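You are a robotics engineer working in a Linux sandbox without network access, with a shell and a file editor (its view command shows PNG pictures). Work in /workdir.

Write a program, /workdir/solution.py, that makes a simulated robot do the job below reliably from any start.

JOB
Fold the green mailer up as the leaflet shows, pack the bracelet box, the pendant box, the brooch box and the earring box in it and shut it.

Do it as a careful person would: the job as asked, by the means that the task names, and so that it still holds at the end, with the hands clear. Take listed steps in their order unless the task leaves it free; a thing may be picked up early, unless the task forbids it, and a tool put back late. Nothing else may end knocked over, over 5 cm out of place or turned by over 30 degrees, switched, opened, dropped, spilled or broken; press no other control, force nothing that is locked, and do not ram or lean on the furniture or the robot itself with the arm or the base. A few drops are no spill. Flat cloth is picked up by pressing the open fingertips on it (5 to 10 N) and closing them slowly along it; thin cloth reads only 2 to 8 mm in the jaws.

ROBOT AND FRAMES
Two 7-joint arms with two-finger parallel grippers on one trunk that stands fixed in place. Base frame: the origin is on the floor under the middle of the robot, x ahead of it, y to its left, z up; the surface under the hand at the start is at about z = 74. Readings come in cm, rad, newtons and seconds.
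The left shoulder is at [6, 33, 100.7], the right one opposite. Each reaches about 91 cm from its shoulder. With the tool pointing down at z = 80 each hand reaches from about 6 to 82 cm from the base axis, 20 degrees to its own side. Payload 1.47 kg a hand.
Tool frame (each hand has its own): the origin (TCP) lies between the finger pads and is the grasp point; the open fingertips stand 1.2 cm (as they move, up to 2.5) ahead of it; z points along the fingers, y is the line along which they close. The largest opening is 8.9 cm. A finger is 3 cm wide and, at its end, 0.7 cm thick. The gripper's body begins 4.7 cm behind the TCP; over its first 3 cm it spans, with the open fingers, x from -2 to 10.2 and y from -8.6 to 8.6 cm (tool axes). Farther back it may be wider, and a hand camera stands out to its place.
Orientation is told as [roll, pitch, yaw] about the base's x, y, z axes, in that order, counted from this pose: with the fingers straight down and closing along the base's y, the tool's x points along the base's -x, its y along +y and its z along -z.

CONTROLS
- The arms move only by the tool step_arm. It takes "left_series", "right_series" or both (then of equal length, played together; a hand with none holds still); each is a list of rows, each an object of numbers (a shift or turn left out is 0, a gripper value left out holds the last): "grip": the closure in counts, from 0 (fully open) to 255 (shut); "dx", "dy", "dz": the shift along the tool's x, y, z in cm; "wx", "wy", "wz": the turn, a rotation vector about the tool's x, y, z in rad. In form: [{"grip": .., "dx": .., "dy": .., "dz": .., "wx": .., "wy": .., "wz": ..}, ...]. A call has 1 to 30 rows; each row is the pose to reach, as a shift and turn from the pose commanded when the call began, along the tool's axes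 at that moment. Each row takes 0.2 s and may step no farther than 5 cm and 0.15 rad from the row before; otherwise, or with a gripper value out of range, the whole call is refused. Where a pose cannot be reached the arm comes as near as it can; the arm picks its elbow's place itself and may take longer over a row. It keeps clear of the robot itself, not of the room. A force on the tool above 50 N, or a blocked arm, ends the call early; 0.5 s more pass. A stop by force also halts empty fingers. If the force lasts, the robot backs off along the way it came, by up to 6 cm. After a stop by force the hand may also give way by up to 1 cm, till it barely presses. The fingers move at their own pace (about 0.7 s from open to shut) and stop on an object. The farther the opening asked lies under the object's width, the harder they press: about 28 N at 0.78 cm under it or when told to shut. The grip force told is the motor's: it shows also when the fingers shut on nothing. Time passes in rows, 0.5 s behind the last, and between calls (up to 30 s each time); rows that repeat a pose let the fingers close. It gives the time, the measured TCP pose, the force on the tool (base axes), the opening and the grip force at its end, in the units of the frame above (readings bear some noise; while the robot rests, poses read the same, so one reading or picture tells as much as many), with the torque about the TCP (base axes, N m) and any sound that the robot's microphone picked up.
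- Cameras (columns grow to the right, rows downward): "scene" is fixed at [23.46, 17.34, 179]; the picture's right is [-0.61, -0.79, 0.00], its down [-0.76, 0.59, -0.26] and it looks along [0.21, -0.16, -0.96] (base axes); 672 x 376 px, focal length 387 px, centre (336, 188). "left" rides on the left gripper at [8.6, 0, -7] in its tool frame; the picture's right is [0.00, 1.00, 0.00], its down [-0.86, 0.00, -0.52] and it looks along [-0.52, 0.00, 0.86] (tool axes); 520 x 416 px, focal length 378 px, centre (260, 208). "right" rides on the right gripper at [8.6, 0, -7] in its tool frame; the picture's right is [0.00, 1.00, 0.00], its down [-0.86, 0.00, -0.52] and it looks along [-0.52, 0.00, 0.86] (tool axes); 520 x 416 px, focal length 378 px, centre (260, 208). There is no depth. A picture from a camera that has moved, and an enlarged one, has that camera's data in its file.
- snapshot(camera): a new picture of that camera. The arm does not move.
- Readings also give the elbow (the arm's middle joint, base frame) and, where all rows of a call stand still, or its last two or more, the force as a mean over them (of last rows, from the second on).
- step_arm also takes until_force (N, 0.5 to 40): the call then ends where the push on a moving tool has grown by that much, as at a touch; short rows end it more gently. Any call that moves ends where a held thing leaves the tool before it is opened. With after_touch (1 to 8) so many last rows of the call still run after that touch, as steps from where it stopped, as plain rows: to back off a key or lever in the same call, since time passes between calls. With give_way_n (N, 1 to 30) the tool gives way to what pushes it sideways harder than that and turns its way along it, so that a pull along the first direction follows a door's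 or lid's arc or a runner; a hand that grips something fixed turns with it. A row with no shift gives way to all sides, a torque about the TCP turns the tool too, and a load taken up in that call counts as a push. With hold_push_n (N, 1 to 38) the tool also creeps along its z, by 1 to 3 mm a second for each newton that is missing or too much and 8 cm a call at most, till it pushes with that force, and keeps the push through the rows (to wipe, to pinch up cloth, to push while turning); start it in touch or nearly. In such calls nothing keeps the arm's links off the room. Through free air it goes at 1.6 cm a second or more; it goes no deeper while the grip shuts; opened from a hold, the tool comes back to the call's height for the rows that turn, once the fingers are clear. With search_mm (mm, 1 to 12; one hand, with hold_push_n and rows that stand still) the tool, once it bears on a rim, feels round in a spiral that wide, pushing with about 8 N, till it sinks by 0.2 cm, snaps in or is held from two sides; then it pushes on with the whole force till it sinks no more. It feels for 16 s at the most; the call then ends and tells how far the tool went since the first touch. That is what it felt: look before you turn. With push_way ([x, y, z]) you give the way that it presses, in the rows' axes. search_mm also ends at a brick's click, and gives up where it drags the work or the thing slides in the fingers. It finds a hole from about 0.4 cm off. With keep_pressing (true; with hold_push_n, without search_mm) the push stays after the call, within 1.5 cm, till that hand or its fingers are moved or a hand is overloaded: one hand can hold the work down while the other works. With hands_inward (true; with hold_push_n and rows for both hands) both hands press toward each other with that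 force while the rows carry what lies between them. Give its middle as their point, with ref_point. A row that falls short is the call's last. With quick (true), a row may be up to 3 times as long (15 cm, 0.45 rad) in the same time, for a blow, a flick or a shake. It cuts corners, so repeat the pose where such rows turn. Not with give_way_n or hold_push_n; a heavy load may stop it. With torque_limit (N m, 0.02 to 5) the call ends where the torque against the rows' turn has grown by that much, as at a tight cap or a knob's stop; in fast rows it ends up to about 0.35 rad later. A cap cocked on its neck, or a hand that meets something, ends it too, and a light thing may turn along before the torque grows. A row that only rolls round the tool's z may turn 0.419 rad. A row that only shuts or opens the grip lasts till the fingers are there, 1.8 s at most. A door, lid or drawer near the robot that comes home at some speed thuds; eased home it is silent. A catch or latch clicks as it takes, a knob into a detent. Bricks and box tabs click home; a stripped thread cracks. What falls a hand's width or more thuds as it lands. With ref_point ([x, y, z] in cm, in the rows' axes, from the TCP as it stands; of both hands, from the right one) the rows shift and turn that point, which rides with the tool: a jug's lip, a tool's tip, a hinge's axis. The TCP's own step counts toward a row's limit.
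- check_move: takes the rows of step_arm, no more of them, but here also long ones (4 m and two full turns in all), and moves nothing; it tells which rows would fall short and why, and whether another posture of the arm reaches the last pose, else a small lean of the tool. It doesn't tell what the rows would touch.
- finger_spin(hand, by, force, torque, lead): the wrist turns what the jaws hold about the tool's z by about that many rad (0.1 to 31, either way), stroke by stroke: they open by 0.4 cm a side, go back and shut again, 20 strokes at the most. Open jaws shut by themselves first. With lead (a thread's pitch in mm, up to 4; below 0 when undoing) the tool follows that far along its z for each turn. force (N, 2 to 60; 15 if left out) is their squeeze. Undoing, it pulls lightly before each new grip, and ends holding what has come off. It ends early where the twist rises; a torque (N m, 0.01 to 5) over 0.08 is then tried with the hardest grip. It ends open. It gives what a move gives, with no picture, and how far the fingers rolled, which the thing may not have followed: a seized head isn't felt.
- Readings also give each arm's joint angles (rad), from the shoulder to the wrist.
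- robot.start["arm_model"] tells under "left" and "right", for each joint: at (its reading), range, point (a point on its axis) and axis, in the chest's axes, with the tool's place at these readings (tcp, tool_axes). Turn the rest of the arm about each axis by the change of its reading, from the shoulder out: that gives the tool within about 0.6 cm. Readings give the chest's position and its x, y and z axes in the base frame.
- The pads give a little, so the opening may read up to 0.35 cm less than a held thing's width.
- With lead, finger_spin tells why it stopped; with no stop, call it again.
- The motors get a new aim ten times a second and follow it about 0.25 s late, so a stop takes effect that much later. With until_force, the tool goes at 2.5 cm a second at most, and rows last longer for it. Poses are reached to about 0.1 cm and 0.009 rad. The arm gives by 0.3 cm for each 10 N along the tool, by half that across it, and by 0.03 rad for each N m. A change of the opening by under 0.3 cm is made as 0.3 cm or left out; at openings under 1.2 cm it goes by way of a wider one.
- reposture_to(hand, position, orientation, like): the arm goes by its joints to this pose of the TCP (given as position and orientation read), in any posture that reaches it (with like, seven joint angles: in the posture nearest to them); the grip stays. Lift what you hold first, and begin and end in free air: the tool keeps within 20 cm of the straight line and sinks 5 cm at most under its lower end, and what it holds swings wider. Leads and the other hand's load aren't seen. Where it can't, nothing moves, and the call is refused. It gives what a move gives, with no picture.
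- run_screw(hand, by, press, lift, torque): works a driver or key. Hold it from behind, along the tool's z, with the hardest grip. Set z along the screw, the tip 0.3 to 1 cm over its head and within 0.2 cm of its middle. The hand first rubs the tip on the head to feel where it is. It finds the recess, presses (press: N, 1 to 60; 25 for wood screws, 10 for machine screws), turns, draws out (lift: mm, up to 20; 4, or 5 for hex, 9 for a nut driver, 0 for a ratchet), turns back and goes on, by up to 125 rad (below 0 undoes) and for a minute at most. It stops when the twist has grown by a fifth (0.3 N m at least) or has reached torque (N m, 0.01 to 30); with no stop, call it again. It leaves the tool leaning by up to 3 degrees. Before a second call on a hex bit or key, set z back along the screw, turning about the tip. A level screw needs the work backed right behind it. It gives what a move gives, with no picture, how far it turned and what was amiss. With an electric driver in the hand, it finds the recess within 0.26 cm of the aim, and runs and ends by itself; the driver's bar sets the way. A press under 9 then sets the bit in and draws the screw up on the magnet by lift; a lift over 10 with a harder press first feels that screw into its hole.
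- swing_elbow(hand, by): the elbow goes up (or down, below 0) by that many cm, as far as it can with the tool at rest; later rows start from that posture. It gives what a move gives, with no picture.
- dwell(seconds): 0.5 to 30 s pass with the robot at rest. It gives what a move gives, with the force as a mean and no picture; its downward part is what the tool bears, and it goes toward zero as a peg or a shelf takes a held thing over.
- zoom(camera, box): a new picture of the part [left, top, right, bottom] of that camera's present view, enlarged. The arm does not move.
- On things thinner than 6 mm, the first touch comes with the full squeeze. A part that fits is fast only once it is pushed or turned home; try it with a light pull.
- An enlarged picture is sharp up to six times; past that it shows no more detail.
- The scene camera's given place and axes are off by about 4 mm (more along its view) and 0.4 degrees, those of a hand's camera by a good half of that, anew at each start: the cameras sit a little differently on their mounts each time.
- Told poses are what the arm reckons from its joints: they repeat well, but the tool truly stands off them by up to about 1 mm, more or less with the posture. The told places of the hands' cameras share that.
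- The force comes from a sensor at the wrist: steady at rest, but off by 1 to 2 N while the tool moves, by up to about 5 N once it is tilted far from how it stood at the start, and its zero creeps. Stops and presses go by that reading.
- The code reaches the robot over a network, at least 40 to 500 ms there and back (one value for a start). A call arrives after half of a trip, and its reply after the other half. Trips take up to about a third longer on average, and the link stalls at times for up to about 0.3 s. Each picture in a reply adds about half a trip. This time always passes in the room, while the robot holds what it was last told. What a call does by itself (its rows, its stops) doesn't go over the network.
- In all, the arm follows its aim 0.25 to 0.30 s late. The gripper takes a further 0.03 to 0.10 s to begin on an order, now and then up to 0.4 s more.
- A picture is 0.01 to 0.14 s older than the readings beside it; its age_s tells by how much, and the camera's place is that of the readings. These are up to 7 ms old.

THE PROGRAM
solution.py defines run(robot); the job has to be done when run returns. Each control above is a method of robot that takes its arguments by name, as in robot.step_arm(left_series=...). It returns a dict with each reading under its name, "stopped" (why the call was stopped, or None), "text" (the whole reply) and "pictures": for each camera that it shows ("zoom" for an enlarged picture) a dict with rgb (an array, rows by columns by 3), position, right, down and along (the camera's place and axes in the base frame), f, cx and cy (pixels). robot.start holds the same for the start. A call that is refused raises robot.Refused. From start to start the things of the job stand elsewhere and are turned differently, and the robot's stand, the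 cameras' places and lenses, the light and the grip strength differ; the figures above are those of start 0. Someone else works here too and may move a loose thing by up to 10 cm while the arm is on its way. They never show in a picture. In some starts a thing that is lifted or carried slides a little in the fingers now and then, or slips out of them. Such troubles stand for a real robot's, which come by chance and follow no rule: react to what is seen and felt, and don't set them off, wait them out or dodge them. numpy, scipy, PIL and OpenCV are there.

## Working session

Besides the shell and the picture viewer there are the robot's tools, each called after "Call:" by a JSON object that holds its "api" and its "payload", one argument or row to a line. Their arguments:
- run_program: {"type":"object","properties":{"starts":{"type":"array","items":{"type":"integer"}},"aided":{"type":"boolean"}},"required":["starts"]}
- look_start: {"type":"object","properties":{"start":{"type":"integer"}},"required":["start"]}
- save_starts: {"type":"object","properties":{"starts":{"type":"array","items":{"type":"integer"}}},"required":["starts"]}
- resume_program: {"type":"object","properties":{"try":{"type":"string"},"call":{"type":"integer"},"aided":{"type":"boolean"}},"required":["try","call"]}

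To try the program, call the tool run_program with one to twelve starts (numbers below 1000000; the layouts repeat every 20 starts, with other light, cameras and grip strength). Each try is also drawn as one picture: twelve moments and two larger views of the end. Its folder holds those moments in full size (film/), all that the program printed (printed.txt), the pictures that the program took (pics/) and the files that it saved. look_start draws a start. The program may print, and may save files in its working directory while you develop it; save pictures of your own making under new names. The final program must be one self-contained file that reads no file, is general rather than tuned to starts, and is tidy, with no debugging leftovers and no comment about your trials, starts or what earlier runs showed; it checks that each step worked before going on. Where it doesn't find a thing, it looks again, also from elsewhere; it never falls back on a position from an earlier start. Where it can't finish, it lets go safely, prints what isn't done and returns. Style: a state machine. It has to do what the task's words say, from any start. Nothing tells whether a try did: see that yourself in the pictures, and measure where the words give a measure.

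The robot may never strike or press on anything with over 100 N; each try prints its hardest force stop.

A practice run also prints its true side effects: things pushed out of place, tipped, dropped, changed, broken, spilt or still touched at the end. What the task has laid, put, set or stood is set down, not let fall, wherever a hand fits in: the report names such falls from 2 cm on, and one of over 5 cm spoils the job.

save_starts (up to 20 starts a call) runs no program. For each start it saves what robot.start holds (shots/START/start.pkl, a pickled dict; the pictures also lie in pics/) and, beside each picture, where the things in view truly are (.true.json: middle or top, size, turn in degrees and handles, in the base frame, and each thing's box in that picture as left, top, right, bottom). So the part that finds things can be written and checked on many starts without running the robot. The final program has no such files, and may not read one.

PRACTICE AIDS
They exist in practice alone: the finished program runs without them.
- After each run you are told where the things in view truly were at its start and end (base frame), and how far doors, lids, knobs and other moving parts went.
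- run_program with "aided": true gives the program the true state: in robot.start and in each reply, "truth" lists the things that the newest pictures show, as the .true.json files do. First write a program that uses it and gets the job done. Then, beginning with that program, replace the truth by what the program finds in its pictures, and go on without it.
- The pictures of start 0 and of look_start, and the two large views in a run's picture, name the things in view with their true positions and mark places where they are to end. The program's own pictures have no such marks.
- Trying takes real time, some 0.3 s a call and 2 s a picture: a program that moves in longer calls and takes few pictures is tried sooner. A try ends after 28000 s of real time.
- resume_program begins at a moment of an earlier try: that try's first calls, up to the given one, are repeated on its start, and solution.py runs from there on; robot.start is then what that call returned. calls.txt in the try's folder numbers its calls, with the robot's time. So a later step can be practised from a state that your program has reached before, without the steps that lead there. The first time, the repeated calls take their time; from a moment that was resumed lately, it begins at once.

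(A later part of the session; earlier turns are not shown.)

```bash
cd /workdir && cat src/p2_rig.py
```

```text
# ----------------------------------------------------------------------------- moving the robot

class Trouble(Exception):
    """A step could not be done."""


Course = collections.namedtuple("Course", "mark start balls work")
TABLE, CRUISE, GIVE = 74.0, 27.0, 0.03
WHY=[]
ROOM_WIDTH = {"left": 51.0, "right": 62.0}


class Rig:
    """The two arms: keeps track of what they were told and turns paths of poses into calls."""

    def __init__(self, robot):
        self.robot, self.reply = robot, robot.start
        chest = np.array(self.reply["chest position"])
        self.arms = {h: ArmModel(ARM_MODEL(robot)[h], chest, self.reply["chest axes"]) for h in HANDS}
        self.aims, self.planned, self.rest = {}, {}, {}
        self.rest_place = {h: vec(42, 29 * SIDE[h], TABLE + CRUISE + 2) for h in HANDS}
        for hand, arm in self.arms.items():
            self.sync(hand, grip_for(self.width(hand)))
            pose = Pose(self.rest_place[hand], rot_z(-90 * SIDE[hand]) @ TOOL_DOWN, OPEN)
            self.rest[hand] = arm.solve(pose, vec(0, -0.4, 0, 2.2, 0, 1.3, 1.6))

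    def width(self, hand):
        return self.reply[hand + "_gripper_width"]

    def force(self, hand):
        return np.array(self.reply[hand + "_ft_force"])

    def joints(self, hand):
        return np.array(self.reply[hand + "_joint angles"])

    def pose(self, hand):
        axes = Rotation.from_euler("xyz", self.reply[hand + "_orientation"]).as_matrix() @ TOOL_DOWN
        return Pose(self.reply[hand + "_position"], axes, grip_for(self.width(hand)))

    def sync(self, hand, grip=None):
        """Takes the measured pose for the commanded one."""
        self.aims[hand] = self.pose(hand).with_grip(self.aims[hand].grip if grip is None else grip)

    def call(self, name, **arguments):
        self.reply = getattr(self.robot, name)(**arguments)
        return self.reply

    def rows(self, paths, step, turn):
        """The paths cut into equally many poses, no farther apart than a step."""
        now, rows = {h: self.aims[h] for h in paths}, {h: [] for h in paths}
        for i in range(max(map(len, paths.values()))):
            goals = {h: path[min(i, len(path) - 1)] for h, path in paths.items()}
            gaps = np.array([now[h].gap(goal) for h, goal in goals.items()])
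            count = max(1, math.ceil((gaps / (step, turn)).max() - 1e-6))
            for h, goal in goals.items():
                rows[h] += [now[h].towards(goal, (k + 1) / count) for k in range(count)]
            now = goals
        return rows

    def series(self, hand, poses):
        start, series = self.aims[hand], []
        for pose in poses:
            values = [*(pose.p - start.p) @ start.axes, *rotvec(start.axes.T @ pose.axes), pose.grip]
            series.append({k: round(float(v), 5) for k, v in zip(("dx", "dy", "dz", "wx", "wy", "wz", "grip"), values)})
        return series

    def move(self, paths, step=4.0, turn=0.13, **options):
        """Plays paths (lists of poses, by hand) together. True if it ended at a touch that was asked for."""
        rows = self.rows(paths, step, turn)
        while any(rows.values()):
            count = min(30, int(2.8 / turn), *map(len, rows.values()))
            self.call("step_arm", **{h + "_series": self.series(h, r[:count]) for h, r in rows.items()}, **options)
            stop, short = self.reply["stopped"], "out of reach" in self.reply["text"]
            if stop and "left the tool" in stop:
                count = min(count, int(re.search(r"row (\d+)", stop).group(1)))
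            for hand, poses in rows.items():
                self.aims[hand] = poses[count - 1]
                free = np.linalg.norm(self.force(hand)) < 3.5
                if stop or short or free and self.aims[hand].gap(self.pose(hand))[0] > 0.25:
                    self.sync(hand)
                elif "hold_push_n" in options:
                    self.sync(hand)
                    self.aims[hand] = self.aims[hand].moved(-GIVE * self.force(hand))
            if short:
                raise Trouble("an arm fell short of its way")
            rows = {h: r[count:] for h, r in rows.items()}
            if stop and "left the tool" in stop:
                rows = self.rows(rows, step, turn)
            elif stop and "until_force" in options and "limit" not in stop:
                return True
            elif stop:
                raise Trouble(stop.split(";")[0])
        return False

    def go(self, hand, *poses, **options):
        return self.move({hand: list(poses)}, **options)

    def shift(self, hand, by, **options):
        return self.go(hand, self.aims[hand].moved(by), **options)

    def grip(self, hand, grip):
        self.go(hand, self.aims[hand].with_grip(grip))

    def push(self, hand, force, way, poses=None, rows=8, **options):
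        """Presses along a way with a steady force, standing still or following poses."""
        way = [float(v) for v in way @ self.aims[hand].axes]
        return self.move({hand: poses or [self.aims[hand]] * rows}, hold_push_n=force, push_way=way, **options)

    def reposture(self, hand, joints):
        tcp, tool, _, _ = self.arms[hand].forward(joints)
        angles = Rotation.from_matrix(tool @ TOOL_DOWN).as_euler("xyz")
        self.call("reposture_to", hand=hand, position=tcp.tolist(), orientation=angles.tolist(), like=joints.tolist())
        self.sync(hand)
        if self.reply["stopped"]:
            raise Trouble(self.reply["stopped"])

    def above(self, pose):
        return Pose((*pose.p[:2], max(TABLE + CRUISE, pose.p[2])), pose.axes, pose.grip)

    def courses(self, hand, path):
        """The ways in which an arm can go from rest along a path, each with a mark (1 is good, under 0 is bad)."""
        arm, found, top = self.arms[hand], [], self.above(path[0])
        down, work = in_steps([top, path[0]], 7, 0.25), in_steps(path, 7, 0.25)
        for seed in arm.seeds(top, self.rest[hand]):
            first = arm.solve(top, seed)
            for joints in [] if first is None else arm.swivels(top, first):
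                on = arm.follow(down + work[1:], joints)
                if on is None:
                    continue
                lead = np.linspace(self.rest[hand], joints, 7)
                balls = np.array([arm.balls(j) for j in (*lead, *on)])
                swerve = np.array([arm.forward(j)[0] for j in lead]) - np.linspace(self.rest_place[hand], top.p, 7)
                rooms = ((np.minimum(on - arm.low, arm.high - on).min() - 0.06) / 0.2,
                         (ROOM_WIDTH[hand] - balls[..., 1] * SIDE[hand] - BALL_RADII).min() / 3,
                         (np.linalg.norm(balls[:, 10:, None] - balls[:, None, :4], axis=3).min() - 12) / 4,
                         (balls[:, 4:ARM_BALLS, 2].min() - TABLE - 6) / 4, (balls[..., 0].min() + 14) / 4,
                         (1.0 - np.abs(np.diff(on, axis=0)).max()) / 0.5,
                         (17 - np.linalg.norm(swerve, axis=1).max()) / 5, (swerve[:, 2].min() + 4) / 2,
                         (np.maximum(balls[:, 4:7, 0] - 4, balls[:, 4:7, 1] * SIDE[hand] - 4).min() - 14) / 4)
                WHY.append(np.round(rooms,1))
                found.append(Course(min(1.0, *rooms) - 0.03 * np.linalg.norm((joints - self.rest[hand])[:6]),
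                                    joints, balls, len(work)))
        return found

    def plan(self, paths):
        """The best courses for one path, or for two of which the second is gone while the first is under way."""
        options = [self.courses(hand, path) for hand, path in paths.items()]
        for hand in set(HANDS) - set(paths):
            options.insert(0, [Course(1.0, None, self.arms[hand].balls(self.joints(hand))[None], 1)])
        best = -math.inf, None
        for courses in itertools.product(*options):
            mark = min(course.mark for course in courses) + 0.1 * sum(course.mark for course in courses)
            if mark > best[0]:
                first, second = courses
                gaps = np.linalg.norm(first.balls[-first.work:, None, :, None] - second.balls[:, None], axis=4)
                gaps[..., ARM_BALLS:, ARM_BALLS:] = np.inf
                mark = min(mark, ((gaps - BALL_RADII[:, None] - BALL_RADII).min() + 1) / 4)
            if mark > best[0]:
                best = mark, courses[-len(paths):]
        return best

    def choose(self, options, paths_of):
        """Picks the option whose paths suit the arms best; come() then takes the postures planned for them."""
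        best = -0.3, None, None
        for option in options:
            paths = paths_of(option)
            mark, courses = self.plan(paths)
            log('  option',option,round(mark,2))
            if mark > best[0]:
                best = mark, option, dict(zip(paths, courses))
            if mark > 0.8:
                break
        if best[2] is None:
            raise Trouble("the arms cannot reach the work")
        self.planned = best[2]
        return best[1]

    def come(self, hand, pose, gap=3.0):
        """From rest to a little over a pose."""
        if hand in self.planned:
            self.reposture(hand, self.planned.pop(hand).start)
        self.go(hand, self.above(pose), pose.moved(UP * (gap + 4)))
        self.go(hand, pose.moved(UP * gap), step=1.5)

    def retire(self, hand):
        """Straight up, then to rest."""
        self.sync(hand)
        self.go(hand, self.above(self.aims[hand]))
        self.reposture(hand, self.rest[hand])
```

```bash
cd /workdir && cat src/p4_fold.py
```

```text
# ----------------------------------------------------------------------------- folding

def tilted(back=0.0, left=0.0, roll=0.0):
    """A turn of the upright hand: rolled about itself, its top leaning to the left and toward the lid."""
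    return rot_y(back) @ rot_x(-left) @ rot_z(roll)


def span(first, last, pitch):
    return np.linspace(first, last, math.ceil(abs(last - first) / pitch) + 1)


class Folder:
    """The moves that fold the mailer. self.mailer tells where it is believed to lie."""

    def __init__(self, rig):
        self.rig, self.mailer, self.roll = rig, None, 1

    def local(self, hand, feature=None):
        pose = self.rig.pose(hand)
        return self.mailer.local(pose.point(pad_edge(self.rig.aims[hand].grip, 0) if feature is None else feature))

    def shift(self, hand, *shifts, step=2.0):
        """Moves a hand from where it truly is by shifts in the mailer's frame."""
        self.rig.sync(hand)
        places = np.cumsum(shifts, axis=0) @ self.mailer.axes.T
        self.rig.go(hand, *[self.rig.aims[hand].moved(p) for p in places], step=step)
        self.rig.sync(hand)

    def hold_down(self, hand, pose, force):
        """Presses the mailer onto the table and keeps it so."""
        self.rig.come(hand, pose, 0.6)
        self.rig.push(hand, force, -UP, keep_pressing=True)

    def let_up(self, hand):
        self.shift(hand, UP * 1.5, step=0.5)
        self.rig.retire(hand)

    # The back crease is broken in from the front: the base is swung up while the back wall is held flat.

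    def swung(self, side, angle, radius, lean, grip=OPEN, finger=1, off=0.0):
        """The lifting hand at the front wall while the base is swung up by an angle."""
        place = (WALL_X - radius * cos(angle) + off * sin(angle), 3.5 * side, radius * sin(angle) + off * cos(angle))
        return self.mailer.pose(place, tilted(-lean, 0, 90 * self.roll), grip, pad_edge(grip, finger * self.roll))

    def swing_paths(self, option):
        side, self.roll = option
        hold = self.mailer.pose((8.4, side, 0.6), tilted(0, -47 * side, 180), SHUT)
        rows = ((0, 18, 3.5), (36, 17, 3.5), (0, 17, 20), (70, 14, 20), (80, 14, 10))
        carry = [self.carrying(self.mailer, side), self.carrying(self.goal, side), self.carrying(self.goal, side, wall=58)]
        return {HAND[-side]: [hold], HAND[side]: [self.swung(side, *row) for row in rows] + carry}

    def lift_edge(self, hand, outward, length, first, last, force, pitch=2.2):
        """Takes a panel's edge up along its arc by the friction of a pad that is pushed against it."""
        for start, end in zip(span(first, last, 32), span(first, last, 32)[1:]):
            pose, middle = self.rig.aims[hand], (start + end) / 2
            arc = [pose.moved(length * (outward * (cos(a) - cos(start)) + UP * (sin(a) - sin(start))))
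                   for a in span(start, end, pitch)[1:]]
            self.rig.push(hand, force, -outward * cos(middle) - UP * sin(middle), arc)

    def lift_base(self, side):
        """Lifts the front edge far enough to leave it standing off the table."""
        rig, hand, inward = self.rig, HAND[side], self.mailer.axes[:, 0]
        rig.come(hand, self.swung(side, 0, 17.9, 3.5), 0.7)
        rig.go(hand, self.swung(side, 0, 17.9, 3.5, off=-0.08), step=0.3)
        rig.push(hand, 10, inward, rows=10)
        self.mailer = self.mailer.shifted(self.local(hand, pad_edge(OPEN, self.roll))[0] + 11.52, 0)
        self.lift_edge(hand, -inward, 17.2, 0, 32, 10); st(rig,self.mailer,hand,'top')
        self.shift(hand, vec(-5, 0, 0))

    def scoop_front_wall(self, side):
        """Takes the raised edge on a pad and swings the base up until the wall lies between the fingers."""
        rig, hand, inward = self.rig, HAND[side], self.mailer.axes[:, 0]
        rig.go(hand, self.swung(side, 22, 21, 20), self.swung(side, 0, 18, 20, off=2.5))
        rig.go(hand, self.swung(side, 0, 17.8, 20, off=0.2), step=0.6)
        rig.push(hand, 4, inward, rows=12)
        self.lift_edge(hand, -inward, 17.2, 7, 47, 4)
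        rig.go(hand, self.swung(side, 55, 14.8, 20), self.swung(side, 63, 14.3, 20), self.swung(side, 70, 14, 20), step=1.2)

    def crease_back(self, side):
        rig, hand = self.rig, HAND[side]
        rig.go(hand, *[self.swung(side, 70, 14, 20, grip) for grip in (50, 100, 150, 200, 230, SHUT, SHUT)])
        rig.go(hand, *[self.swung(side, a, 14, 90 - a, SHUT, 0, 0.15) for a in (74, 78, 82, 76, 70)])
        rig.go(hand, *[self.carrying(self.mailer, side, a) for a in (64, 58)])

    def carrying(self, mailer, side, base=0.0, wall=70.0):
        """The hand that holds the front wall, with the base swung up by an angle."""
        hinge = vec(WALL_X - 2 * WALL_X * cos(base), 3.5 * side, 0.15 + 0.3 * cos(base) + 2 * WALL_X * sin(base))
        return mailer.pose(hinge + 2.7 * vec(-cos(wall), 0, sin(wall)), tilted(wall - 90, 0, 90 * self.roll), SHUT)

    def lay_and_square(self, side):
        """Lays the base down again, draws the mailer to its working place and lets go."""
        rig, hand, goal = self.rig, HAND[side], self.goal
        rig.go(hand, *[self.carrying(self.mailer, side, a) for a in span(52, 0, 7)])
        rig.go(hand, *[self.carrying(self.mailer.towards(goal, t), side) for t in span(0, 1, 0.07)])
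        self.mailer = goal
        rig.go(hand, self.carrying(goal, side, wall=58))
        rig.go(hand, *[goal.pose((-7.3 - 0.5 * k, 3.5 * side, 2.6 - 0.3 * k), tilted(-32, 0, 90 * self.roll), grip, pad_edge(grip, self.roll))
                       for k, grip in enumerate((230, 190, 150, 110, 70))])
        self.shift(hand, vec(-2.5, 0, -0.3), vec(-0.5, 0, 4))
        rig.retire(hand)

    # A crease springs back by about 60 degrees, so the long walls are folded that far past upright.

    def on_wall(self, end, y, angle, radius, back, left=0.0):
        """The shut hand with an edge of its tip on the outside of the front (-1) or back (1) wall."""
        place = (end * (WALL_X + radius * cos(angle) + 0.15 * sin(angle)), y, 0.15 + radius * sin(angle) - 0.15 * cos(angle))
        return self.mailer.pose(place, tilted(back, left, 90 * self.roll), SHUT, self.pressing_edge(end))

    def pressing_edge(self, end):
        return vec(0, end * self.roll * 0.7, tip_ahead(SHUT))

    def press_wall(self, hand, end, y, back, angle):
        """Presses a wall that is folded far over on, until its measured angle is the one asked."""
        rig, aim, reached = self.rig, 133.0, 133.0
        for _ in range(7):
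            aim += min(10.0, angle - reached + 0.5)
            rig.go(hand, self.on_wall(end, y, aim, 5.1, back), step=0.3)
            x, _, z = self.local(hand, self.pressing_edge(end))
            reached = math.degrees(math.atan2(z - 0.15, end * x - WALL_X)) - 1.5
            log('   press',round(aim,1),round(reached,1),rig.force(hand)@self.mailer.axes); see(rig); log('     ',ang(),self.mailer.local(TRUTH['green mailer']['centre']))
            if reached > angle - 0.7 or np.linalg.norm(rig.force(hand)) > 34:
                break
        rig.go(hand, *[self.on_wall(end, y, a, 5.1, back) for a in span(aim, 130, 5)])

    def on_flap(self, side):
        return self.mailer.pose((0, 18.3 * side, CARD + 0.3), tilted(0, 14 * side, -90 * side), 20)

    def back_wall_path(self, option):
        side, self.roll, lean = option

        def at(angle, radius):
            back, left = np.interp(angle, (60, 130), (-8, 8)), np.interp(angle, (50, 100), (lean * side, 0))
            return self.on_wall(1, -2.0 * side, angle, radius, back, left)
        start = self.mailer.folds["back"]
        path = [at(start, 23.8).moved(UP * -3.5)] + [at(a, 22.2).moved(UP * -2.5 * cos(a)) for a in span(start + 5, 60, 6)]
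        path += [at(a, np.interp(a, (60, 90), (21, 19.5))) for a in span(68, 133, 6)]
        return path + [at(133, r) for r in (15, 10, 5.1)]

    def raise_back_wall(self, angle):
        rig = self.rig
        option = rig.choose([(s, r * s, lean) for lean in (0, 20, 38) for r in (-1, 1) for s in (1, -1)],
                            lambda o: {HAND[-o[0]]: [self.on_flap(-o[0])], HAND[o[0]]: self.back_wall_path(o)[::3]})
        side, hand, path = option[0], HAND[option[0]], self.back_wall_path(option)
        self.hold_down(HAND[-side], self.on_flap(-side), 33)
        rig.come(hand, path[0])
        rig.go(hand, path[0], step=1.5); st(rig,self.mailer,hand,'hook')
        rig.go(hand, *path[1:6]); st(rig,self.mailer,hand,'o1')
        rig.go(hand, *path[6:-3]); st(rig,self.mailer,hand,'over')
        rig.go(hand, *path[-3:], step=2.5); st(rig,self.mailer,hand,'down')
        self.press_wall(hand, 1, -2.0 * side, 8, angle)
        rig.go(hand, *path[:-16:-1])
        rig.retire(hand); st(rig,self.mailer,hand,'BACK')
        self.let_up(HAND[-side])

    def front_wall_path(self, option):
        side, self.roll = option

        def at(angle, radius=5.1):
            return self.on_wall(-1, -3.5 * side, angle, radius, np.interp(angle, (40, 110), (-32, -18)))
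        return [at(10, 8.5)] + [at(a) for a in span(14, 133, 8)]

    def raise_front_wall(self, angle):
        rig = self.rig
        option = rig.choose([(s, r * s) for r in (-1, 1) for s in (1, -1)],
                            lambda o: {HAND[-o[0]]: [self.on_flap(-o[0])], HAND[o[0]]: self.front_wall_path(o)[::4]})
        side, hand, path = option[0], HAND[option[0]], self.front_wall_path(option)
        self.hold_down(HAND[-side], self.on_flap(-side), 33)
        rig.come(hand, path[0])
        rig.go(hand, *path, step=1.5); st(rig,self.mailer,hand,'over')
        self.press_wall(hand, -1, -3.5 * side, -18, angle)
        rig.go(hand, *path[:-9:-1])
        self.shift(hand, vec(-1.5, 0, 0))
        rig.retire(hand); st(rig,self.mailer,hand,'FRONT')
        self.let_up(HAND[-side])

    def break_back_crease(self):
        rig = self.rig
        option = rig.choose([(s, r * s) for r in (-1, 1) for s in (1, -1)], self.swing_paths)
        side, hold = option[0], self.swing_paths(option)[HAND[-option[0]]][0]; F=HAND[side]
        self.hold_down(HAND[-side], hold, 28)
        self.lift_base(side); st(rig,self.mailer,F,'lifted')
        if tfolds()['back']<1: raise Trouble('no lift')
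        self.scoop_front_wall(side); st(rig,self.mailer,F,'scooped')
        self.crease_back(side); st(rig,self.mailer,F,'creased')
        self.let_up(HAND[-side]); st(rig,self.mailer,F,'up')
        self.lay_and_square(side); st(rig,self.mailer,F,'laid')

    # The ears are pushed at their feet, where the push does not bend the wall that they hang on.

    def on_base(self, side):
        """The shut hand of one side with its tip on the base."""
        return self.mailer.pose((-0.7, 3.0 * side, CARD + 0.25), tilted(-4, 14 * side), SHUT)

    def ear_path(self, end, side, angle=150.0):
        def at(a):
            radius = np.interp(a, (30, 90), (4.2, 4.8)) if a <= 90 else 1.9 / sin(a)
            x = WALL_X - radius * sin(a) + 0.15 * cos(a) + (1.45 if a <= 90 else -1.45)
            y = 9.49 + radius * cos(a) + 0.15 * sin(a) + 0.33
            back = np.interp(a, (60, 140), (0, -12)) if end > 0 else 0
            return self.mailer.pose((end * x, side * y, 1.15 - back / 40), tilted(back, 50 * side), SHUT)
        outward = self.mailer.axes[:, 1] * side
        return [at(-40).moved(outward * 4), at(-40)] + [at(a) for a in (*span(-25, 90, 12), *span(110, angle, 10))]

    def fold_ears(self, side):
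        rig, hand = self.rig, HAND[side]
        hold, paths = self.on_base(-side), [self.ear_path(end, side) for end in (-1, 1)]
        rig.choose([0], lambda _: {HAND[-side]: [hold], hand: paths[0][::5] + paths[1][::5]})
        self.hold_down(HAND[-side], hold, 30)
        rig.come(hand, paths[0][0])
        for path in paths:
            outward = self.mailer.axes[:, 1] * side
            rig.go(hand, path[0].moved(UP * 2), *path[:8], step=1.5); st(rig,self.mailer,hand,'e1')
            rig.go(hand, *path[8:13], step=1.5); st(rig,self.mailer,hand,'e2')
            rig.go(hand, *path[13:], step=1.0); st(rig,self.mailer,hand,'e3')
            rig.go(hand, path[12], path[12].moved(outward * 8 + UP * 2), step=2.0); st(rig,self.mailer,hand,'e4')
        rig.retire(hand)
        self.let_up(HAND[-side])

    # A side flap is lifted, stood up and rolled over by the inner finger; the outer finger then backs the wall.

    def at_flap(self, side, y, z, lean, width=8.9, back=0.0, finger=1, x=-0.3):
        """The hand at a side flap, placed by the pad of its outer (1) or inner (-1) finger."""
        grip = grip_for(width)
        return self.mailer.pose((x, y * side, z), tilted(back, lean * side), grip, pad_edge(grip, finger * side))

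    def raising_path(self, side):
        """From under the flap's edge to the top of the upright outer wall."""
        path = [self.at_flap(side, y, z, 25, x=0) for y, z in ((21.3, 0.5), (21.1, 1.6), (20.5, 2.7), (19.5, 3.7), (18.2, 4.8))]
        return path + [self.at_flap(side, WALL_Y + r * cos(a), 0.15 + r * sin(a), 25, 8.9, -a / 11) for a, r in
                       ((40, 9.0), (52, 8.5), (62, 8.1), (72, 7.8), (81, 7.5), (89, 7.25))]

    def rolling_path(self, side):
        path = [self.at_flap(side, y, z, lean, width, -8, finger) for y, z, lean, width, finger in
                ((9.2, 7.3, 25, 8.9, 1), (8.3, 7.2, 23, 8.2, 1), (7.4, 7.0, 21, 6.5, 1), (6.6, 6.8, 19, 4.5, 1), (5.8, 6.9, 16, 2.5, 1),
                 (5.8, 6.9, 16, 0, 1), (5.6, 6.9, -5, 0, 1), (5.5, 7.0, -5, 2, -1), (5.5, 7.0, -5, 4, -1), (5.5, 7.0, -5, 6, -1))]
        return path + [self.at_flap(side, 9.3 - r * sin(a), 6.3 + r * cos(a), lean, width, -8, -1) for a, r, lean, width in
                       ((84, 3.8, 15, 6.0), (86, 3.8, 15, 4.7), (96, 3.8, 12, 4.6), (111, 3.8, 8, 4.4), (127, 4.1, 3, 4.1), (142, 4.7, 0, 3.7),
                        (151, 5.4, 0, 3.4), (158, 5.8, 0, 3.0))]

    def on_side_wall(self, side, y, z, width, x=-0.3):
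        return self.mailer.pose((x, side * y, z), tilted(-8), grip_for(width))

    def pinch_ears(self, side):
        """Takes both ears of one side by their tips; pressed down, they draw the long walls upright."""
        rig, hand = self.rig, HAND[side]
        rig.go(hand, self.on_side_wall(side, 9.6, 11.5, 3.6, 0), self.on_side_wall(side, 9.6, 7.5, 3.6, 0))
        rig.go(hand, *[self.on_side_wall(side, y, 1.55, w, 0.25) for y, w in ((9.6, 3.6), (9.6, 2.4), (9.5, 1.2), (9.45, 0), (9.45, 0))], step=1.5)
        rig.grip(hand, SHUT); st(rig,self.mailer,hand,'pinch')

    def draw_to(self, hand, goal):
        """Slides the mailer, which the hand grips, to another place."""
        rig, pose = self.rig, self.rig.aims[hand]
        turn = goal.axes @ self.mailer.axes.T
        rig.go(hand, Pose(goal.world(self.mailer.local(pose.p)), turn @ pose.axes, pose.grip), step=1.5)
        self.mailer = goal; st(rig,self.mailer,hand,'drawn')

    def raise_flap(self, side):
        """The hand that pinches the far ears lifts the mailer, so that a pad gets under the flap's edge."""
        rig, hand, outward = self.rig, HAND[side], self.mailer.axes[:, 1] * side
        path = self.raising_path(side)
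        rig.come(hand, path[0].moved(outward * 2), 1.0)
        rig.move({hand: [path[0].moved(outward * 2)], HAND[-side]: [rig.aims[HAND[-side]].moved(UP * 1.9)]}, step=0.5); st(rig,self.mailer,hand,'lifted',side)
        rig.go(hand, path[0], step=0.7); st(rig,self.mailer,hand,'under',side)
        rig.shift(HAND[-side], UP * -1.9, step=0.6); st(rig,self.mailer,hand,'lowered',side)
        rig.go(hand, *path[1:5], step=1.0); st(rig,self.mailer,hand,'r5',side)
        rig.go(hand, *path[5:], step=1.0); st(rig,self.mailer,hand,'raised',side)
        if abs(tfolds()['front ear',side]-90)>5: raise Trouble('no lift')

    def roll_side(self, side):
        rig, hand = self.rig, HAND[side]
        path = self.rolling_path(side)
        for k in ((0,10),(10,18)):
            rig.go(hand, *path[k[0]:k[1]], step=1.0); st(rig,self.mailer,hand,'p%d'%k[1],side)
        rig.go(hand, *[self.on_side_wall(side, y, z, w) for y, z, w in ((8.95, 0.8, 2.2), (9.3, 0.9, 1.5), (9.5, 1.05, 0), (9.5, 1.1, 0))], step=0.5)
        rig.grip(hand, SHUT); st(rig,self.mailer,hand,'clamp')

    def press_ridge(self, side):
        rig, hand = self.rig, HAND[side]
        rig.grip(hand, grip_for(3)); st(rig,self.mailer,hand,'open')
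        rig.go(hand, self.on_side_wall(side, 9.5, 7.6, 3), self.on_side_wall(side, 9.5, 7.6, 0), self.on_side_wall(side, 9.5, 7.1, 0), step=1.5)
        rig.push(hand, 18, -UP); st(rig,self.mailer,hand,'ridge')
        if 'click' not in rig.reply['text'] and tfolds()['top',side]<80: raise Trouble('no click')
        rig.go(hand, self.on_side_wall(side, 9.5, 7.8, 0), step=1)

    def flap_paths(self, side):
        return self.raising_path(side)[::3] + self.rolling_path(side)[::4]

    def fold_sides(self, side):
        rig, first, second = self.rig, HAND[side], HAND[-side]
        rig.choose([0], lambda _: {second: [self.on_side_wall(-side, 10, 2, 0)], first: self.raising_path(side)[::3] + [self.on_side_wall(side, 10, 2, 0)]})
        rig.come(second, self.on_side_wall(-side, 9.6, 8.5, 3.6, 0))
        self.pinch_ears(-side)
        self.raise_flap(side)
        path = self.raising_path(side)
        rig.go(first, *path[:3:-1]); st(rig,self.mailer,first,'back',side)
        self.shift(first, vec(0, 2 * side, 0), UP * 8)
        self.pinch_ears(side)
        rig.grip(second, grip_for(3.6))
        self.shift(second, UP * 6)
        rig.retire(second)
        self.draw_to(first, Mailer(44, 12 * side, 0, TABLE))
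        rig.choose([0], lambda _: {second: self.flap_paths(-side)})
        self.raise_flap(-side)
        rig.push(first, 20, -UP, rows=20, keep_pressing=True); st(rig,self.mailer,first,'pinch2')
        self.roll_side(-side)
        self.press_ridge(-side)
        rig.grip(first, grip_for(3))
        self.shift(first, UP * 11)
        rig.retire(first)
        rig.go(second, self.on_side_wall(-side, 9.5, 7.6, 4), self.on_side_wall(-side, 9.5, 2.6, 4), self.on_side_wall(-side, 9.5, 2.6, 0), step=1.5)
        rig.grip(second, SHUT); st(rig,self.mailer,second,'clamp')
        self.draw_to(second, Mailer(44, 0, 0, TABLE))
        rig.push(second, 15, -UP, keep_pressing=True)
        path = self.raising_path(side)[1:]
        rig.choose([0], lambda _: {first: path[::3] + self.rolling_path(side)[::4]})
        rig.come(first, path[0].moved(self.mailer.axes[:, 1] * side * 1.5))
        rig.go(first, *path); st(rig,self.mailer,first,'raised',side)
        self.roll_side(side)
        self.press_ridge(side)
        rig.retire(first)
        rig.grip(second, grip_for(4)); st(rig,self.mailer,second,'open')
        self.shift(second, UP * 6)
        rig.retire(second)
```

```bash
cd /workdir && cat src/p5_lid.py src/p3_sight.py src/dev.py src/e9.py mk.sh lg.sh off.py t9.py
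```

```text
    # The lid stands upright on the back wall; its wings are pushed round like the ears.

    def on_front_corner(self, side, z=3.2, width=0.0):
        return self.mailer.pose((-2.7 + (3.2 - z) * 0.27, side * 9.5, z), tilted(-15), grip_for(width))

    def clamp_tray(self, side):
        rig, hand = self.rig, HAND[side]
        rig.come(hand, self.on_front_corner(side, 7, 3.5), 1)
        rig.go(hand, self.on_front_corner(side, 7, 3.5), self.on_front_corner(side, 3.2, 3.5), self.on_front_corner(side), step=1.5)
        rig.grip(hand, SHUT); st(rig,self.mailer,hand,'clamp')
        rig.shift(hand, UP * -0.2)

    def free_tray(self, side):
        rig, hand = self.rig, HAND[side]
        rig.grip(hand, grip_for(3.0))
        rig.go(hand, self.on_front_corner(side, 8, 3.0), step=1.5)
        rig.retire(hand)

    def wing_path(self, side):
        outward = self.mailer.axes[:, 1] * side
        places = [(9.6, 12.6), (7.3, 12.6), (5.5, 12.6), (4.0, 12.2), (2.9, 11.4), (2.2, 10.3), (2.1, 9.0), (2.2, 7.8),
                  (2.5, 6.6), (3.0, 5.4), (3.8, 4.6), (4.6, 4.6)]
        path = [self.mailer.pose((x, side * y, 12.0), rot_z(side * np.interp(y, (6, 11), (20, 0))) @ tilted(0, 70 * side, 180), SHUT)
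                for x, y in places]
        return [path[0].moved(outward * 3)] + path

    def fold_wing(self, side):
        rig, hand, path = self.rig, HAND[side], self.wing_path(side)
        for k in ((0,4),(4,7),(7,11),(11,12),(12,13)):
            rig.go(hand, *path[k[0]:k[1]], step=1.2); st(rig,self.mailer,hand,'w%d'%k[1])
        rig.go(hand, path[9], path[7], path[6].moved(self.mailer.axes[:, 1] * side * 7), step=2); st(rig,self.mailer,hand,'out')

    # The tuck flap is broken in between the fingers, then held doubled over while the lid swings down.

    def at_tuck(self, side, lid, tuck, along, lean, width, finger=0, outward=0, y=4.5, roll=1):
        """The hand with its tip (0), rear pad (1) or front pad (-1) on the tuck flap, or on the lid where along is below 0."""
        corner = vec(WALL_X - LID * sin(lid), y * side, LID_HINGE + LID * cos(lid))
        angle, grip = lid + (tuck if along > 0 else 0), grip_for(width)
        place = corner + along * vec(-sin(angle), 0, cos(angle)) + abs(finger) * CARD / 2 * vec(cos(angle), 0, sin(angle))
        return self.mailer.pose(place, tilted(-lean, outward * side, 90 * side * roll), grip, pad_edge(grip, -finger * side * roll))

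    def breaking_path(self, side):
        return [self.at_tuck(side, -t / 8, t, 2.6, t * 7 / 8, 0, 0, 65, 5.2, -1) for t in span(0, 118, 7)]

    def doubling_path(self, side):
        return [self.at_tuck(side, 0, t, s, lean, w, -1) for t, s, lean, w in
                ((45, 4.3, -15, 5.5), (55, 4.2, -15, 5.5), (65, 4.1, -15, 5.5), (75, 4.0, -15, 5.5), (85, 3.9, -15, 5.5), (97, 3.7, -15, 5.2),
                 (110, 3.5, -15, 4.5), (122, 3.5, -15, 3.9), (132, 3.5, -15, 3.0), (134, 3.5, -15, 2.75))]

    def shutting_path(self, side):
        path = [self.at_tuck(side, a, 134, -2.9, a - 15, 2.75, 1) for a in span(0, 68, 5)]
        path += [self.at_tuck(side, 68, 0, -2.9, lean, w, 1) for lean, w in ((40, 3.0), (27, 3.7), (15, 4.7), (8, 6))]
        return path + [self.at_tuck(side, a, 0, -2.9, 8, 6, 1) for a in span(72, 88, 4)]

    def break_tuck(self, side):
        rig, hand, path = self.rig, HAND[side], self.breaking_path(side)
        first = path[0].with_grip(grip_for(5))
        rig.come(hand, first.moved(first.axes[:, 2] * -6), 1)
        rig.go(hand, first, first.with_grip(SHUT), step=1.5)
        rig.grip(hand, SHUT); st(rig,self.mailer,hand,'gripped')
        rig.go(hand, *path[1:10]); st(rig,self.mailer,hand,'b1')
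        rig.go(hand, *path[10:]); st(rig,self.mailer,hand,'b2')
        rig.go(hand, *path[:8:-1])
        rig.grip(hand, grip_for(3)); st(rig,self.mailer,hand,'let go')
        rig.shift(hand, rig.aims[hand].axes[:, 2] * -11); st(rig,self.mailer,hand,'away')

    def fold_lid_flaps(self, side):
        rig, first, second = self.rig, HAND[side], HAND[-side]
        rig.choose([0], lambda _: {second: [self.on_front_corner(-side)], first: self.breaking_path(side)[::4] + self.wing_path(side)[::4]})
        self.clamp_tray(-side)
        self.break_tuck(side)
        self.fold_wing(side)
        rig.retire(first)
        self.free_tray(-side)
        rig.choose([0], lambda _: {first: [self.on_front_corner(side)], second: self.wing_path(-side)[::3] + self.doubling_path(-side)[::3]})
        self.clamp_tray(side)
        rig.come(second, self.wing_path(-side)[0])
        self.fold_wing(-side)
        rig.retire(second)

    def shut_lid(self, side):
        rig, hand = self.rig, HAND[side]
        doubling, shutting = self.doubling_path(side), self.shutting_path(side)
        rig.choose([0], lambda _: {hand: doubling[::3]})
        rig.come(hand, doubling[0])
        rig.go(hand, doubling[0].moved(UP * 2.5))
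        for k in range(0,10,2):
            rig.go(hand, *doubling[k:k+2], step=1.0); st(rig,self.mailer,hand,'d%d'%k)
        self.free_tray(-side); st(rig,self.mailer,hand,'free')
        for k in range(0,len(shutting),3):
            rig.go(hand, *shutting[k:k+3], step=1.0); st(rig,self.mailer,hand,'s%d'%k,side)
            if np.linalg.norm(rig.force(hand))>22: raise Trouble('jam')
        rig.push(hand, 10, -UP); st(rig,self.mailer,hand,'pressed',side)
        self.let_up(hand); st(rig,self.mailer,hand,'end',side)


# ----------------------------------------------------------------------------- seeing

# Colours are told as log(red / green), log(blue / green) and log(green), each less that of the table's wood.
NEUTRAL = vec(-0.13, 0.28)
LENS_PRIOR = {"scene": np.repeat((0.4, 0.007), 3), "left": np.repeat((0.22, 0.004), 3), "right": np.repeat((0.22, 0.004), 3)}


class Camera:
    """What is learnt about one camera: its error of place and aim, and how it shows wood."""

    def __init__(self):
        self.error, self.wood = np.zeros(6), None


class View:
    """One picture, with the means to tell where a point falls in it."""

    def __init__(self, name, camera, picture):
        self.name, self.camera = name, camera
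        self.place = np.array(picture["position"], float)
        self.axes = np.column_stack([picture[k] for k in ("right", "down", "along")])
        self.f, self.centre = float(picture["f"]), vec(picture["cx"], picture["cy"]) - 0.5
        light = np.log(cv2.GaussianBlur(np.asarray(picture["rgb"], np.float32), (0, 0), 0.7) + 6)
        colours = np.dstack([light[..., 0] - light[..., 1], light[..., 2] - light[..., 1], light[..., 1]])
        self.colours = (colours - self.wood_in(colours)).astype(np.float32)
        red, blue = self.colours[..., 0], self.colours[..., 1]
        self.green = np.clip((-red - 0.45 * np.maximum(blue, 0) - 0.04) / 0.36, 0, 1)
        grey = (np.linalg.norm(self.colours[..., :2] - NEUTRAL, axis=2) < 0.1).astype(np.uint8)
        grey = cv2.dilate(cv2.morphologyEx(grey, cv2.MORPH_OPEN, np.ones((5, 5))), np.ones((5, 5)))
        self.trust = (1 - 0.75 * grey).astype(np.float32)
        self.levels = {}

    def wood_in(self, colours):
        known = self.camera.wood
        guess, reach = (vec(0.15, -0.3), 0.13) if known is None else (known[:2], 0.05)
        for _ in range(3):
            wood = colours[(np.abs(colours[..., :2] - guess) < reach).all(2) & (colours[..., 2] > 4.2)]
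            if len(wood) < 3000:
                return vec(*guess, 5.0) if known is None else known
            guess, reach = np.median(wood[:, :2], 0), 0.06
        self.camera.wood = vec(*guess, np.median(wood[:, 2]))
        return self.camera.wood

    def eye(self):
        return self.place + self.axes @ self.camera.error[:3]

    def project(self, points):
        local = (points - self.eye()) @ self.axes @ from_rotvec(self.camera.error[3:])
        return self.centre + self.f * local[..., :2] / np.maximum(local[..., 2:], 1.0)

    def sample(self, image, points):
        """The image's values at points of the room; NaN outside the picture."""
        pixels = self.project(points).astype(np.float32)
        return cv2.remap(image, pixels, None, cv2.INTER_LINEAR, borderValue=(math.nan,) * 3)

    def shrunk(self, image, shrink):
        size = (self.green.shape[1] // shrink, self.green.shape[0] // shrink)
        return cv2.GaussianBlur(cv2.resize(image, size, interpolation=cv2.INTER_AREA), (0, 0), 1.0)

    def misfit(self, sheets, shrink):
        """The mailer's green as it would look, less the green that is seen."""
        if shrink not in self.levels:
            self.levels[shrink] = self.shrunk(self.green, shrink), self.shrunk(self.trust, shrink)
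        green, trust = self.levels[shrink]
        canvas, eye = np.zeros(2 * np.array(green.shape), np.uint8), self.eye()
        scale = vec(*canvas.shape[::-1]) / self.green.shape[::-1]
        for rim, normal, cuts in sheets:
            lift = normal * math.copysign(CARD / 2, (eye - rim[0]) @ normal)
            pixels = (self.project(np.array([rim, rim + lift, rim - lift])) + 0.5) * scale - 0.5
            middle, near, far = np.round(pixels * 16).astype(np.int32)
            cv2.fillPoly(canvas, [middle], 255, cv2.LINE_AA, 4)
            for i in cuts:
                cv2.fillConvexPoly(canvas, np.array([near[i - 1], near[i], far[i], far[i - 1]]), 0, cv2.LINE_AA, 4)
            cv2.fillPoly(canvas, [near], 255, cv2.LINE_AA, 4)
        return ((self.shrunk(canvas.astype(np.float32) / 255, shrink) - green) * trust).ravel()


def cut_edges(name):
    """Which edges of a panel (numbered by their second corner) are cut, not creased."""
    rim = np.array(PANELS[name][3])
    creases = [(point, axis) for key, (parent, point, axis, _) in PANELS.items() if name in (key, parent)]
    on = [np.abs((rim - point) @ axis[::-1]) < 0.1 for point, axis in creases]
    return [i for i in range(len(rim)) if not any(line[i - 1] and line[i] for line in on)]


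CUTS = {name: cut_edges(name) for name in PANELS}


def sheets_of(mailer):
    """The panels in the room, in the order in which a camera above sees them cover one another."""
    sheets = []
    for name, (_, _, _, outline) in PANELS.items():
        turn, shift = mailer.placing(name)
        sheets.append((mailer.world(np.array(outline) @ turn[:, :2].T + shift), mailer.axes @ turn[:, 2], CUTS[name]))
    return sorted(sheets, key=lambda sheet: sheet[0][:, 2].max() + sheet[0][:, 2].min())


def misfit_of(mailer, views, shrink=4):
    sheets = sheets_of(mailer)
    return sum(float(np.square(view.misfit(sheets, shrink)).sum()) for view in views)


def fit_mailer(mailer, views, creases=(), cameras=(), shrinks=(4, 2, 1)):
    """Fits the mailer's place, the angles of some creases and the errors of some cameras to the green in the views."""
    lenses = {view.name: view.camera for view in views if view.name in cameras}
    own = 3 + len(creases)
    first = np.concatenate([(*mailer.origin[:2], mailer.yaw), [mailer.folds[c] for c in creases], np.zeros(6 * len(lenses))])
    values = np.concatenate([first[:own], *[lens.error for lens in lenses.values()]])
    spread = np.concatenate([(30, 30, 60), [25] * len(creases), *[LENS_PRIOR[name] for name in lenses]])
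    steps = np.concatenate([(0.06, 0.06, 0.25), [1.0] * len(creases), *[np.repeat((0.06, 0.0015), 3)] * len(lenses)])

    def made(values):
        for k, lens in enumerate(lenses.values()):
            lens.error = values[own + 6 * k:own + 6 * k + 6]
        return Mailer(*values[:3], mailer.origin[2], {**mailer.folds, **dict(zip(creases, values[3:own]))})

    for shrink in shrinks:
        for _ in range(8):
            normal, slope = np.diag(spread ** -2.0), (values - first) / spread ** 2
            nudged = [sheets_of(made(values + nudge)) for nudge in np.diag(steps * shrink)[:own]]
            for view in views:
                sheets = sheets_of(made(values))
                misfit = view.misfit(sheets, shrink)
                rows = {k: view.misfit(other, shrink) for k, other in enumerate(nudged)}
                if view.name in lenses:
                    for k in own + 6 * list(lenses).index(view.name) + np.arange(6):
                        made(values + np.diag(steps * shrink)[k])
                        rows[k] = view.misfit(sheets, shrink)
                used = list(rows)
                change = np.array([(rows[k] - misfit) / np.float32(steps[k] * shrink) for k in used])
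                normal[np.ix_(used, used)] += change @ change.T
                slope[used] += change @ misfit
            move = -np.linalg.solve(normal, slope)
            values = values + move
            if np.abs(move / steps).max() < 0.3 * shrink:
                break
    return made(values)


def search_creases(mailer, views, creases):
    """Tries each crease all the way round and keeps the angle that looks best."""
    for crease in creases:
        angles = [mailer.folds[crease], *range(0, 136, 15)]
        mailer = min((mailer.folded({crease: a}) for a in angles), key=lambda m: misfit_of(m, views))
    return mailer


def search_place(mailer, views):
    """Walks the mailer in ever smaller steps toward where it looks best."""
    least = misfit_of(mailer, views, 8)
    for step in (6, 3, 1.5):
        while True:
            (x, y, table), yaw = mailer.origin, mailer.yaw
            others = [Mailer(x + dx, y + dy, yaw + turn, table, mailer.folds)
                      for dx, dy, turn in np.vstack([np.eye(3), -np.eye(3)]) * (step, step, 3 * step)]
            misfits = [misfit_of(other, views, 8) for other in others]
            if min(misfits) >= least:
                break
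            least, mailer = min(misfits), others[int(np.argmin(misfits))]
    return mailer


class TableMap:
    """The table from above, in cells of half a centimetre."""

    PITCH, CORNER, SHAPE = 0.5, vec(10, -65), (170, 250)

    def __init__(self):
        self.cells = self.CORNER + self.PITCH * np.stack(np.indices(self.SHAPE), -1)
        self.wood = np.zeros(self.SHAPE, bool)

    def points(self, height):
        return np.dstack([self.cells, np.full(self.SHAPE, TABLE + height)])

    def note(self, view):
        """Marks where a view shows bare wood."""
        off = np.abs(view.sample(view.colours, self.points(0)) - (0, 0, -0.1)) / (0.06, 0.09, 0.55)
        self.wood |= ndimage.binary_opening(np.linalg.norm(off, axis=2) < 1)

    def find_blank(self, views):
        """The flat mailer, about where the largest patch of green lies; or None."""
        green = np.nan_to_num([view.sample(view.green, self.points(CARD)) for view in views]).max(0) > 0.5
        patches, count = ndimage.label(ndimage.binary_closing(ndimage.binary_opening(green, iterations=2), iterations=2))
        sizes = np.bincount(patches.ravel(), minlength=2)[1:] * self.PITCH ** 2
        if sizes.max() < 600:
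            return None
        middle = self.cells[patches == 1 + sizes.argmax()].mean(0)
        return min((Mailer(*middle, yaw, TABLE).shifted(-5.7, 0) for yaw in range(-180, 180, 10)), key=lambda m: misfit_of(m, views, 8))


np.set_printoptions(precision=2, suppress=True, linewidth=200)
LOG=open('log.txt','w')
def log(*a): print(*a,file=LOG,flush=True); print(*a,file=TR,flush=True)
TRUTH={}; FRESH=set(); TRACE=[]; TX=open('texts.txt','w'); TR=open('trace.txt','w')
def ARM_MODEL(robot):
    return robot.start.get('arm_model') or ARMS_SAVED
def note(r):
    new={t['name']:t for t in r.get('truth',[]) or []}
    TRUTH.update(new)
    if 'green mailer' not in new: return
    FRESH.clear(); FRESH.update(new)
    ax=rot_z(new['green mailer']['yaw']+90); c=np.array(new['green mailer']['centre'])
    flat=c[2]<74.35
    def put(k,v):
        if tname(k) not in new and flat: TRUTH[tname(k)]={'now':v}; FRESH.add(tname(k))
    def up(k,end):
        a=np.array(new[tname(k)]['axis'])@ax*k[1]*end; return math.degrees(math.atan2(a[2],end*a[0]))
    for s in (1,-1):
        for w,end in (('front',-1),('back',1)):
            if tname((w+' ear',s)) in new: put(w,up((w+' ear',s),end))
        if tname(('top',s)) in new:
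            p=(np.array(new[tname(('top',s))]['pivot'])-c)@ax; put(('outer',s),math.degrees(math.atan2(p[2],s*p[1]-9.83)))
    for s in (1,-1):
        if tname(('wing',s)) in new and tname('back') in TRUTH: put('lid',wrap(up(('wing',s),1)-TRUTH[tname('back')]['now']))
_call=Rig.call
def _c(self,name,**a):
    r=_call(self,name,**a); note(r)
    print(r['text'],file=TX,flush=True)
    if 'out of reach' in r['text']: log('   SHORT',[l for l in r['text'].split('\n') if 'out of reach' in l][0][40:200])
    if TRACE:
        m=TRACE[0].mailer
        for h in HANDS:
            if m is not None and (h+'_series' in a or a.get('hand')==h):
                p=self.pose(h); print('     ',name,h[0],len(a.get(h+'_series',[])),m.local(p.point(pad_edge(p.grip,0))),'F',self.force(h)@m.axes,'w%.2f'%self.width(h),{k:np.round(v,2) for k,v in a.items() if k in('hold_push_n','until_force','push_way')},file=TR,flush=True)
    if 'click' in r['text'] or 'thud' in r['text']: log('   SOUND',[l for l in r['text'].split('\n') if 'click' in l or 'thud' in l],[k for k in r if 'sound' in k])
    if r.get('stopped'): log('   STOP',name,r['stopped'][:110])
    return r
Rig.call=_c
NAMES={'front':'front wall','back':'back wall','lid':'lid','tuck':'tuck flap','front ear':'front ear','back ear':'back ear','outer':'outer wall','top':'wall top','inner':'inner wall','wing':'lid wing'}
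def tname(k): return 'green mailer '+(NAMES[k] if isinstance(k,str) else HAND[k[1]]+' '+NAMES[k[0]])
def tfolds(): return {k:TRUTH[tname(k)]['now'] for k in PANELS if k!='base' and tname(k) in TRUTH}
def short(k): return k[:2] if isinstance(k,str) else HAND[k[1]][0].upper()+''.join(w[0] for w in k[0].split())
def ang(least=1.5): return ' '.join('%s%s%.1f'%(short(k),'=' if tname(k) in FRESH else '~',v) for k,v in tfolds().items() if abs(v)>least)
def tmailer():
    t=TRUTH['green mailer']; return Mailer(t['centre'][0],t['centre'][1],wrap(t['yaw']+90),74.,tfolds())
def see(rig,cam='scene'):
    r=rig.robot.snapshot(camera=cam); note(r); return r
def st(rig,m,h,tag='',f=0,look=True):
    if look:
        see(rig); keep=set(FRESH); r=see(rig,h); FRESH.update(keep|{t['name'] for t in r.get('truth',[])})
    p=rig.pose(h); t=TRUTH['green mailer']
    log(tag,h[0],'t%.0f'%rig.reply['time_s'],m.local(p.point(pad_edge(p.grip,f))),'F',rig.force(h)@m.axes,'w%.2f'%rig.width(h),'|',m.local(t['centre']),'%.1f'%wrap(t['yaw']+90-m.yaw),ang())
ARMS_SAVED={"left": {"at": [0.67858, -0.31538, -0.26128, 2.10853, -0.08221, 1.33902, -2.69322], "range": [[-3.05433, 3.05433], [-2.02458, 2.05949], [-3.05433, 3.05433], [-0.05236, 3.15905], [-3.05433, 3.05433], [-1.65806, 3.10669], [-3.05433, 3.05433]], "point": [[6.0, 33.0, 0.0], [6.0, 33.0, 0.0], [-1.07, 38.7, 27.85], [3.53, 36.73, 29.43], [35.44, 22.08, 29.08], [35.44, 22.08, 29.08], [42.29, 18.78, 19.38]], "axis": [[0.0, 0.0, -1.0], [0.6277, 0.7784, 0.0], [0.2415, -0.1947, -0.9507], [0.4152, 0.9062, -0.0801], [-0.877, 0.4221, 0.2296], [0.4337, 0.9011, -0.0002], [0.0, 0.0002, 1.0]], "slides": [False, False, False, False, False, False, False], "tcp": [42.29, 18.78, 4.4], "tool_axes": [[-1.0, 0.0001, 0.0], [0.0001, 1.0, -0.0002], [0.0, -0.0002, -1.0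]]}, "right": {"at": [1.39731, -0.5517, -0.79203, 2.04151, -0.3831, 1.51268, -2.43264], "range": [[-3.05433, 3.05433], [-2.02458, 2.05949], [-3.05433, 3.05433], [-0.05236, 3.15905], [-3.05433, 3.05433], [-1.65806, 3.10669], [-3.05433, 3.05433]], "point": [[6.0, -33.0, 0.0], [6.0, -33.0, 0.0], [3.35, -48.13, 24.95], [7.57, -45.68, 26.89], [35.73, -25.35, 32.07], [35.73, -25.35, 32.07], [41.5, -20.4, 22.37]], "axis": [[0.0, 0.0, 1.0], [-0.985, 0.1726, 0.0], [-0.0905, -0.5162, 0.8517], [-0.5872, 0.7183, 0.3731], [0.7579, 0.6498, -0.0582], [-0.6509, 0.7592, -0.0002], [0.0, -0.0002, -1.0]], "slides": [False, False, False, False, False, False, False], "tcp": [41.5, -20.41, 7.39], "tool_axes": [[-1.0, 0.0003, 0.0], [0.0003, 1.0, -0.0002], [0.0, -0.0002, -1.0]]}}
import pickle
def run(robot):
    note(robot.start); rig=Rig(robot); D=[]
    def shot(cam,tag,box=None):
        r=robot.zoom(camera=cam,box=box) if box else robot.snapshot(camera=cam); note(r)
        p=r['pictures']['zoom' if box else cam]
        D.append(dict(tag=tag,cam=cam,pic={k:(np.array(v) if k!='age_s' else v) for k,v in dict(p).items()},reply={k:v for k,v in rig.reply.items() if k.startswith(('left_','right_'))}))
        log(tag,cam,p['rgb'].shape,list(r.keys())[:6],list(r['pictures']),'t',r.get('time_s'))
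    for h in HANDS: rig.retire(h)
    for c in ('scene','left','right'): shot(c,'rest')
    shot('scene','zoom',[224,94,448,282])
    for h in HANDS:
        s=SIDE[h]
        for p,r in (((50,24*s,108),180),((44,24*s,108),0)):
            pose=Pose(p,rot_z(r)@TOOL_DOWN,0); rig.reposture(h,max(rig.courses(h,[pose]),key=lambda c:c.mark).start); shot(h,'survey')
        rig.retire(h)
    for n in ('bracelet box','earring box','pendant box','brooch box'):
        t=TRUTH[n]; h='left' if t['centre'][1]>0 else 'right'
        def pose(a): return Pose((*t['centre'][:2],TABLE+10),rot_z(t['yaw']+a)@TOOL_DOWN,OPEN)
        try: a=rig.choose([0,180,90,270],lambda a:{h:[pose(a)]})
        except Trouble: continue
        rig.come(h,pose(a),0); shot(h,n); rig.retire(h)
    pickle.dump(dict(shots=D,truth=TRUTH),open('data.pkl','wb'))
#!/bin/bash
cd /workdir; cat src/p1_geometry.py src/p2_rig.py src/p3_sight.py src/p4_fold.py src/p5_lid.py src/dev.py "$@" > solution.py; python3 -c "import ast;ast.parse(open('solution.py').read())"
cd /workdir; d=$(ls -d runs/*|tail -1); cat $d/log.txt | sed 's/ [A-Za-z]*~[-0-9.]*//g; s/  */ /g; s/\[ /[/g; s/ \]/]/g; s/; the commanded pose.*//' | if [ -n "$1" ]; then sed -E "s/ ($1)=[-0-9.]*//g"; else cat; fi
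exec(open('/workdir/viz.py').read()); exec(open('/workdir/src/p2_rig.py').read())
np.set_printoptions(precision=2, suppress=True, linewidth=200)
def ARM_MODEL(r): return r.start['arm_model']
class FR:
    def __init__(s,i): s.start=load(i)
def rig_of(i): return Rig(FR(i))
def hh(a,b): return min(hand_gap(a,hand_points(b)),hand_gap(b,hand_points(a)))
exec(open('/workdir/src/p3_sight.py').read())
exec(open('/workdir/src/p4_fold.py').read()+open('/workdir/src/p5_lid.py').read())
def log(*a): pass
exec(open('/workdir/off.py').read())
import time
ims=[]
for s in (0,4,10,15,21,37):
    D=pickle.load(open(f'data/s{s}.pkl','rb')); t0=time.time()
    C={n:Camera() for n in LENS_PRIOR}
    V=[View(d['cam'],C[d['cam']],d['pic']) for d in D['shots'] if d['tag'] in('rest','survey')]
    tm=TableMap(); m=tm.find_blank(V); t=D['truth']['green mailer']; tr=vec(*t['centre'][:2],wrap(t['yaw']+90))
    e=lambda m: vec(*m.origin[:2],m.yaw)-tr
    m1=fit_mailer(m,V,shrinks=(8,4,2)); t1=time.time(); m2=fit_mailer(m1,V,cameras=C,shrinks=(2,1)); t2=time.time()
    print(s,e(m),e(m1),e(m2),'%.1fs %.1fs'%(t1-t0,t2-t1),[e(fit_mailer(m2,[v],shrinks=(1,)))-e(m2) for v in V[:3]])
    print('    ',*[np.r_[c.error[:3],np.degrees(c.error[3:])] for c in C.values()])
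    for v in V: tm.note(v)
    ims.append(cv2.resize(np.dstack([tm.wood[::-1,::-1]*255]*3).astype('u1'),(520,416),interpolation=cv2.INTER_NEAREST))
    if s in(4,37):
      for v in V[1:3]:
        r=v.misfit(sheets_of(m2),1).reshape(v.green.shape); ims.append(np.dstack([np.clip(128+r*127,0,255)]*3).astype('u1'))
save('a',[cv2.resize(i,None,fx=.7,fy=.7,interpolation=cv2.INTER_AREA) for i in ims],4)
```

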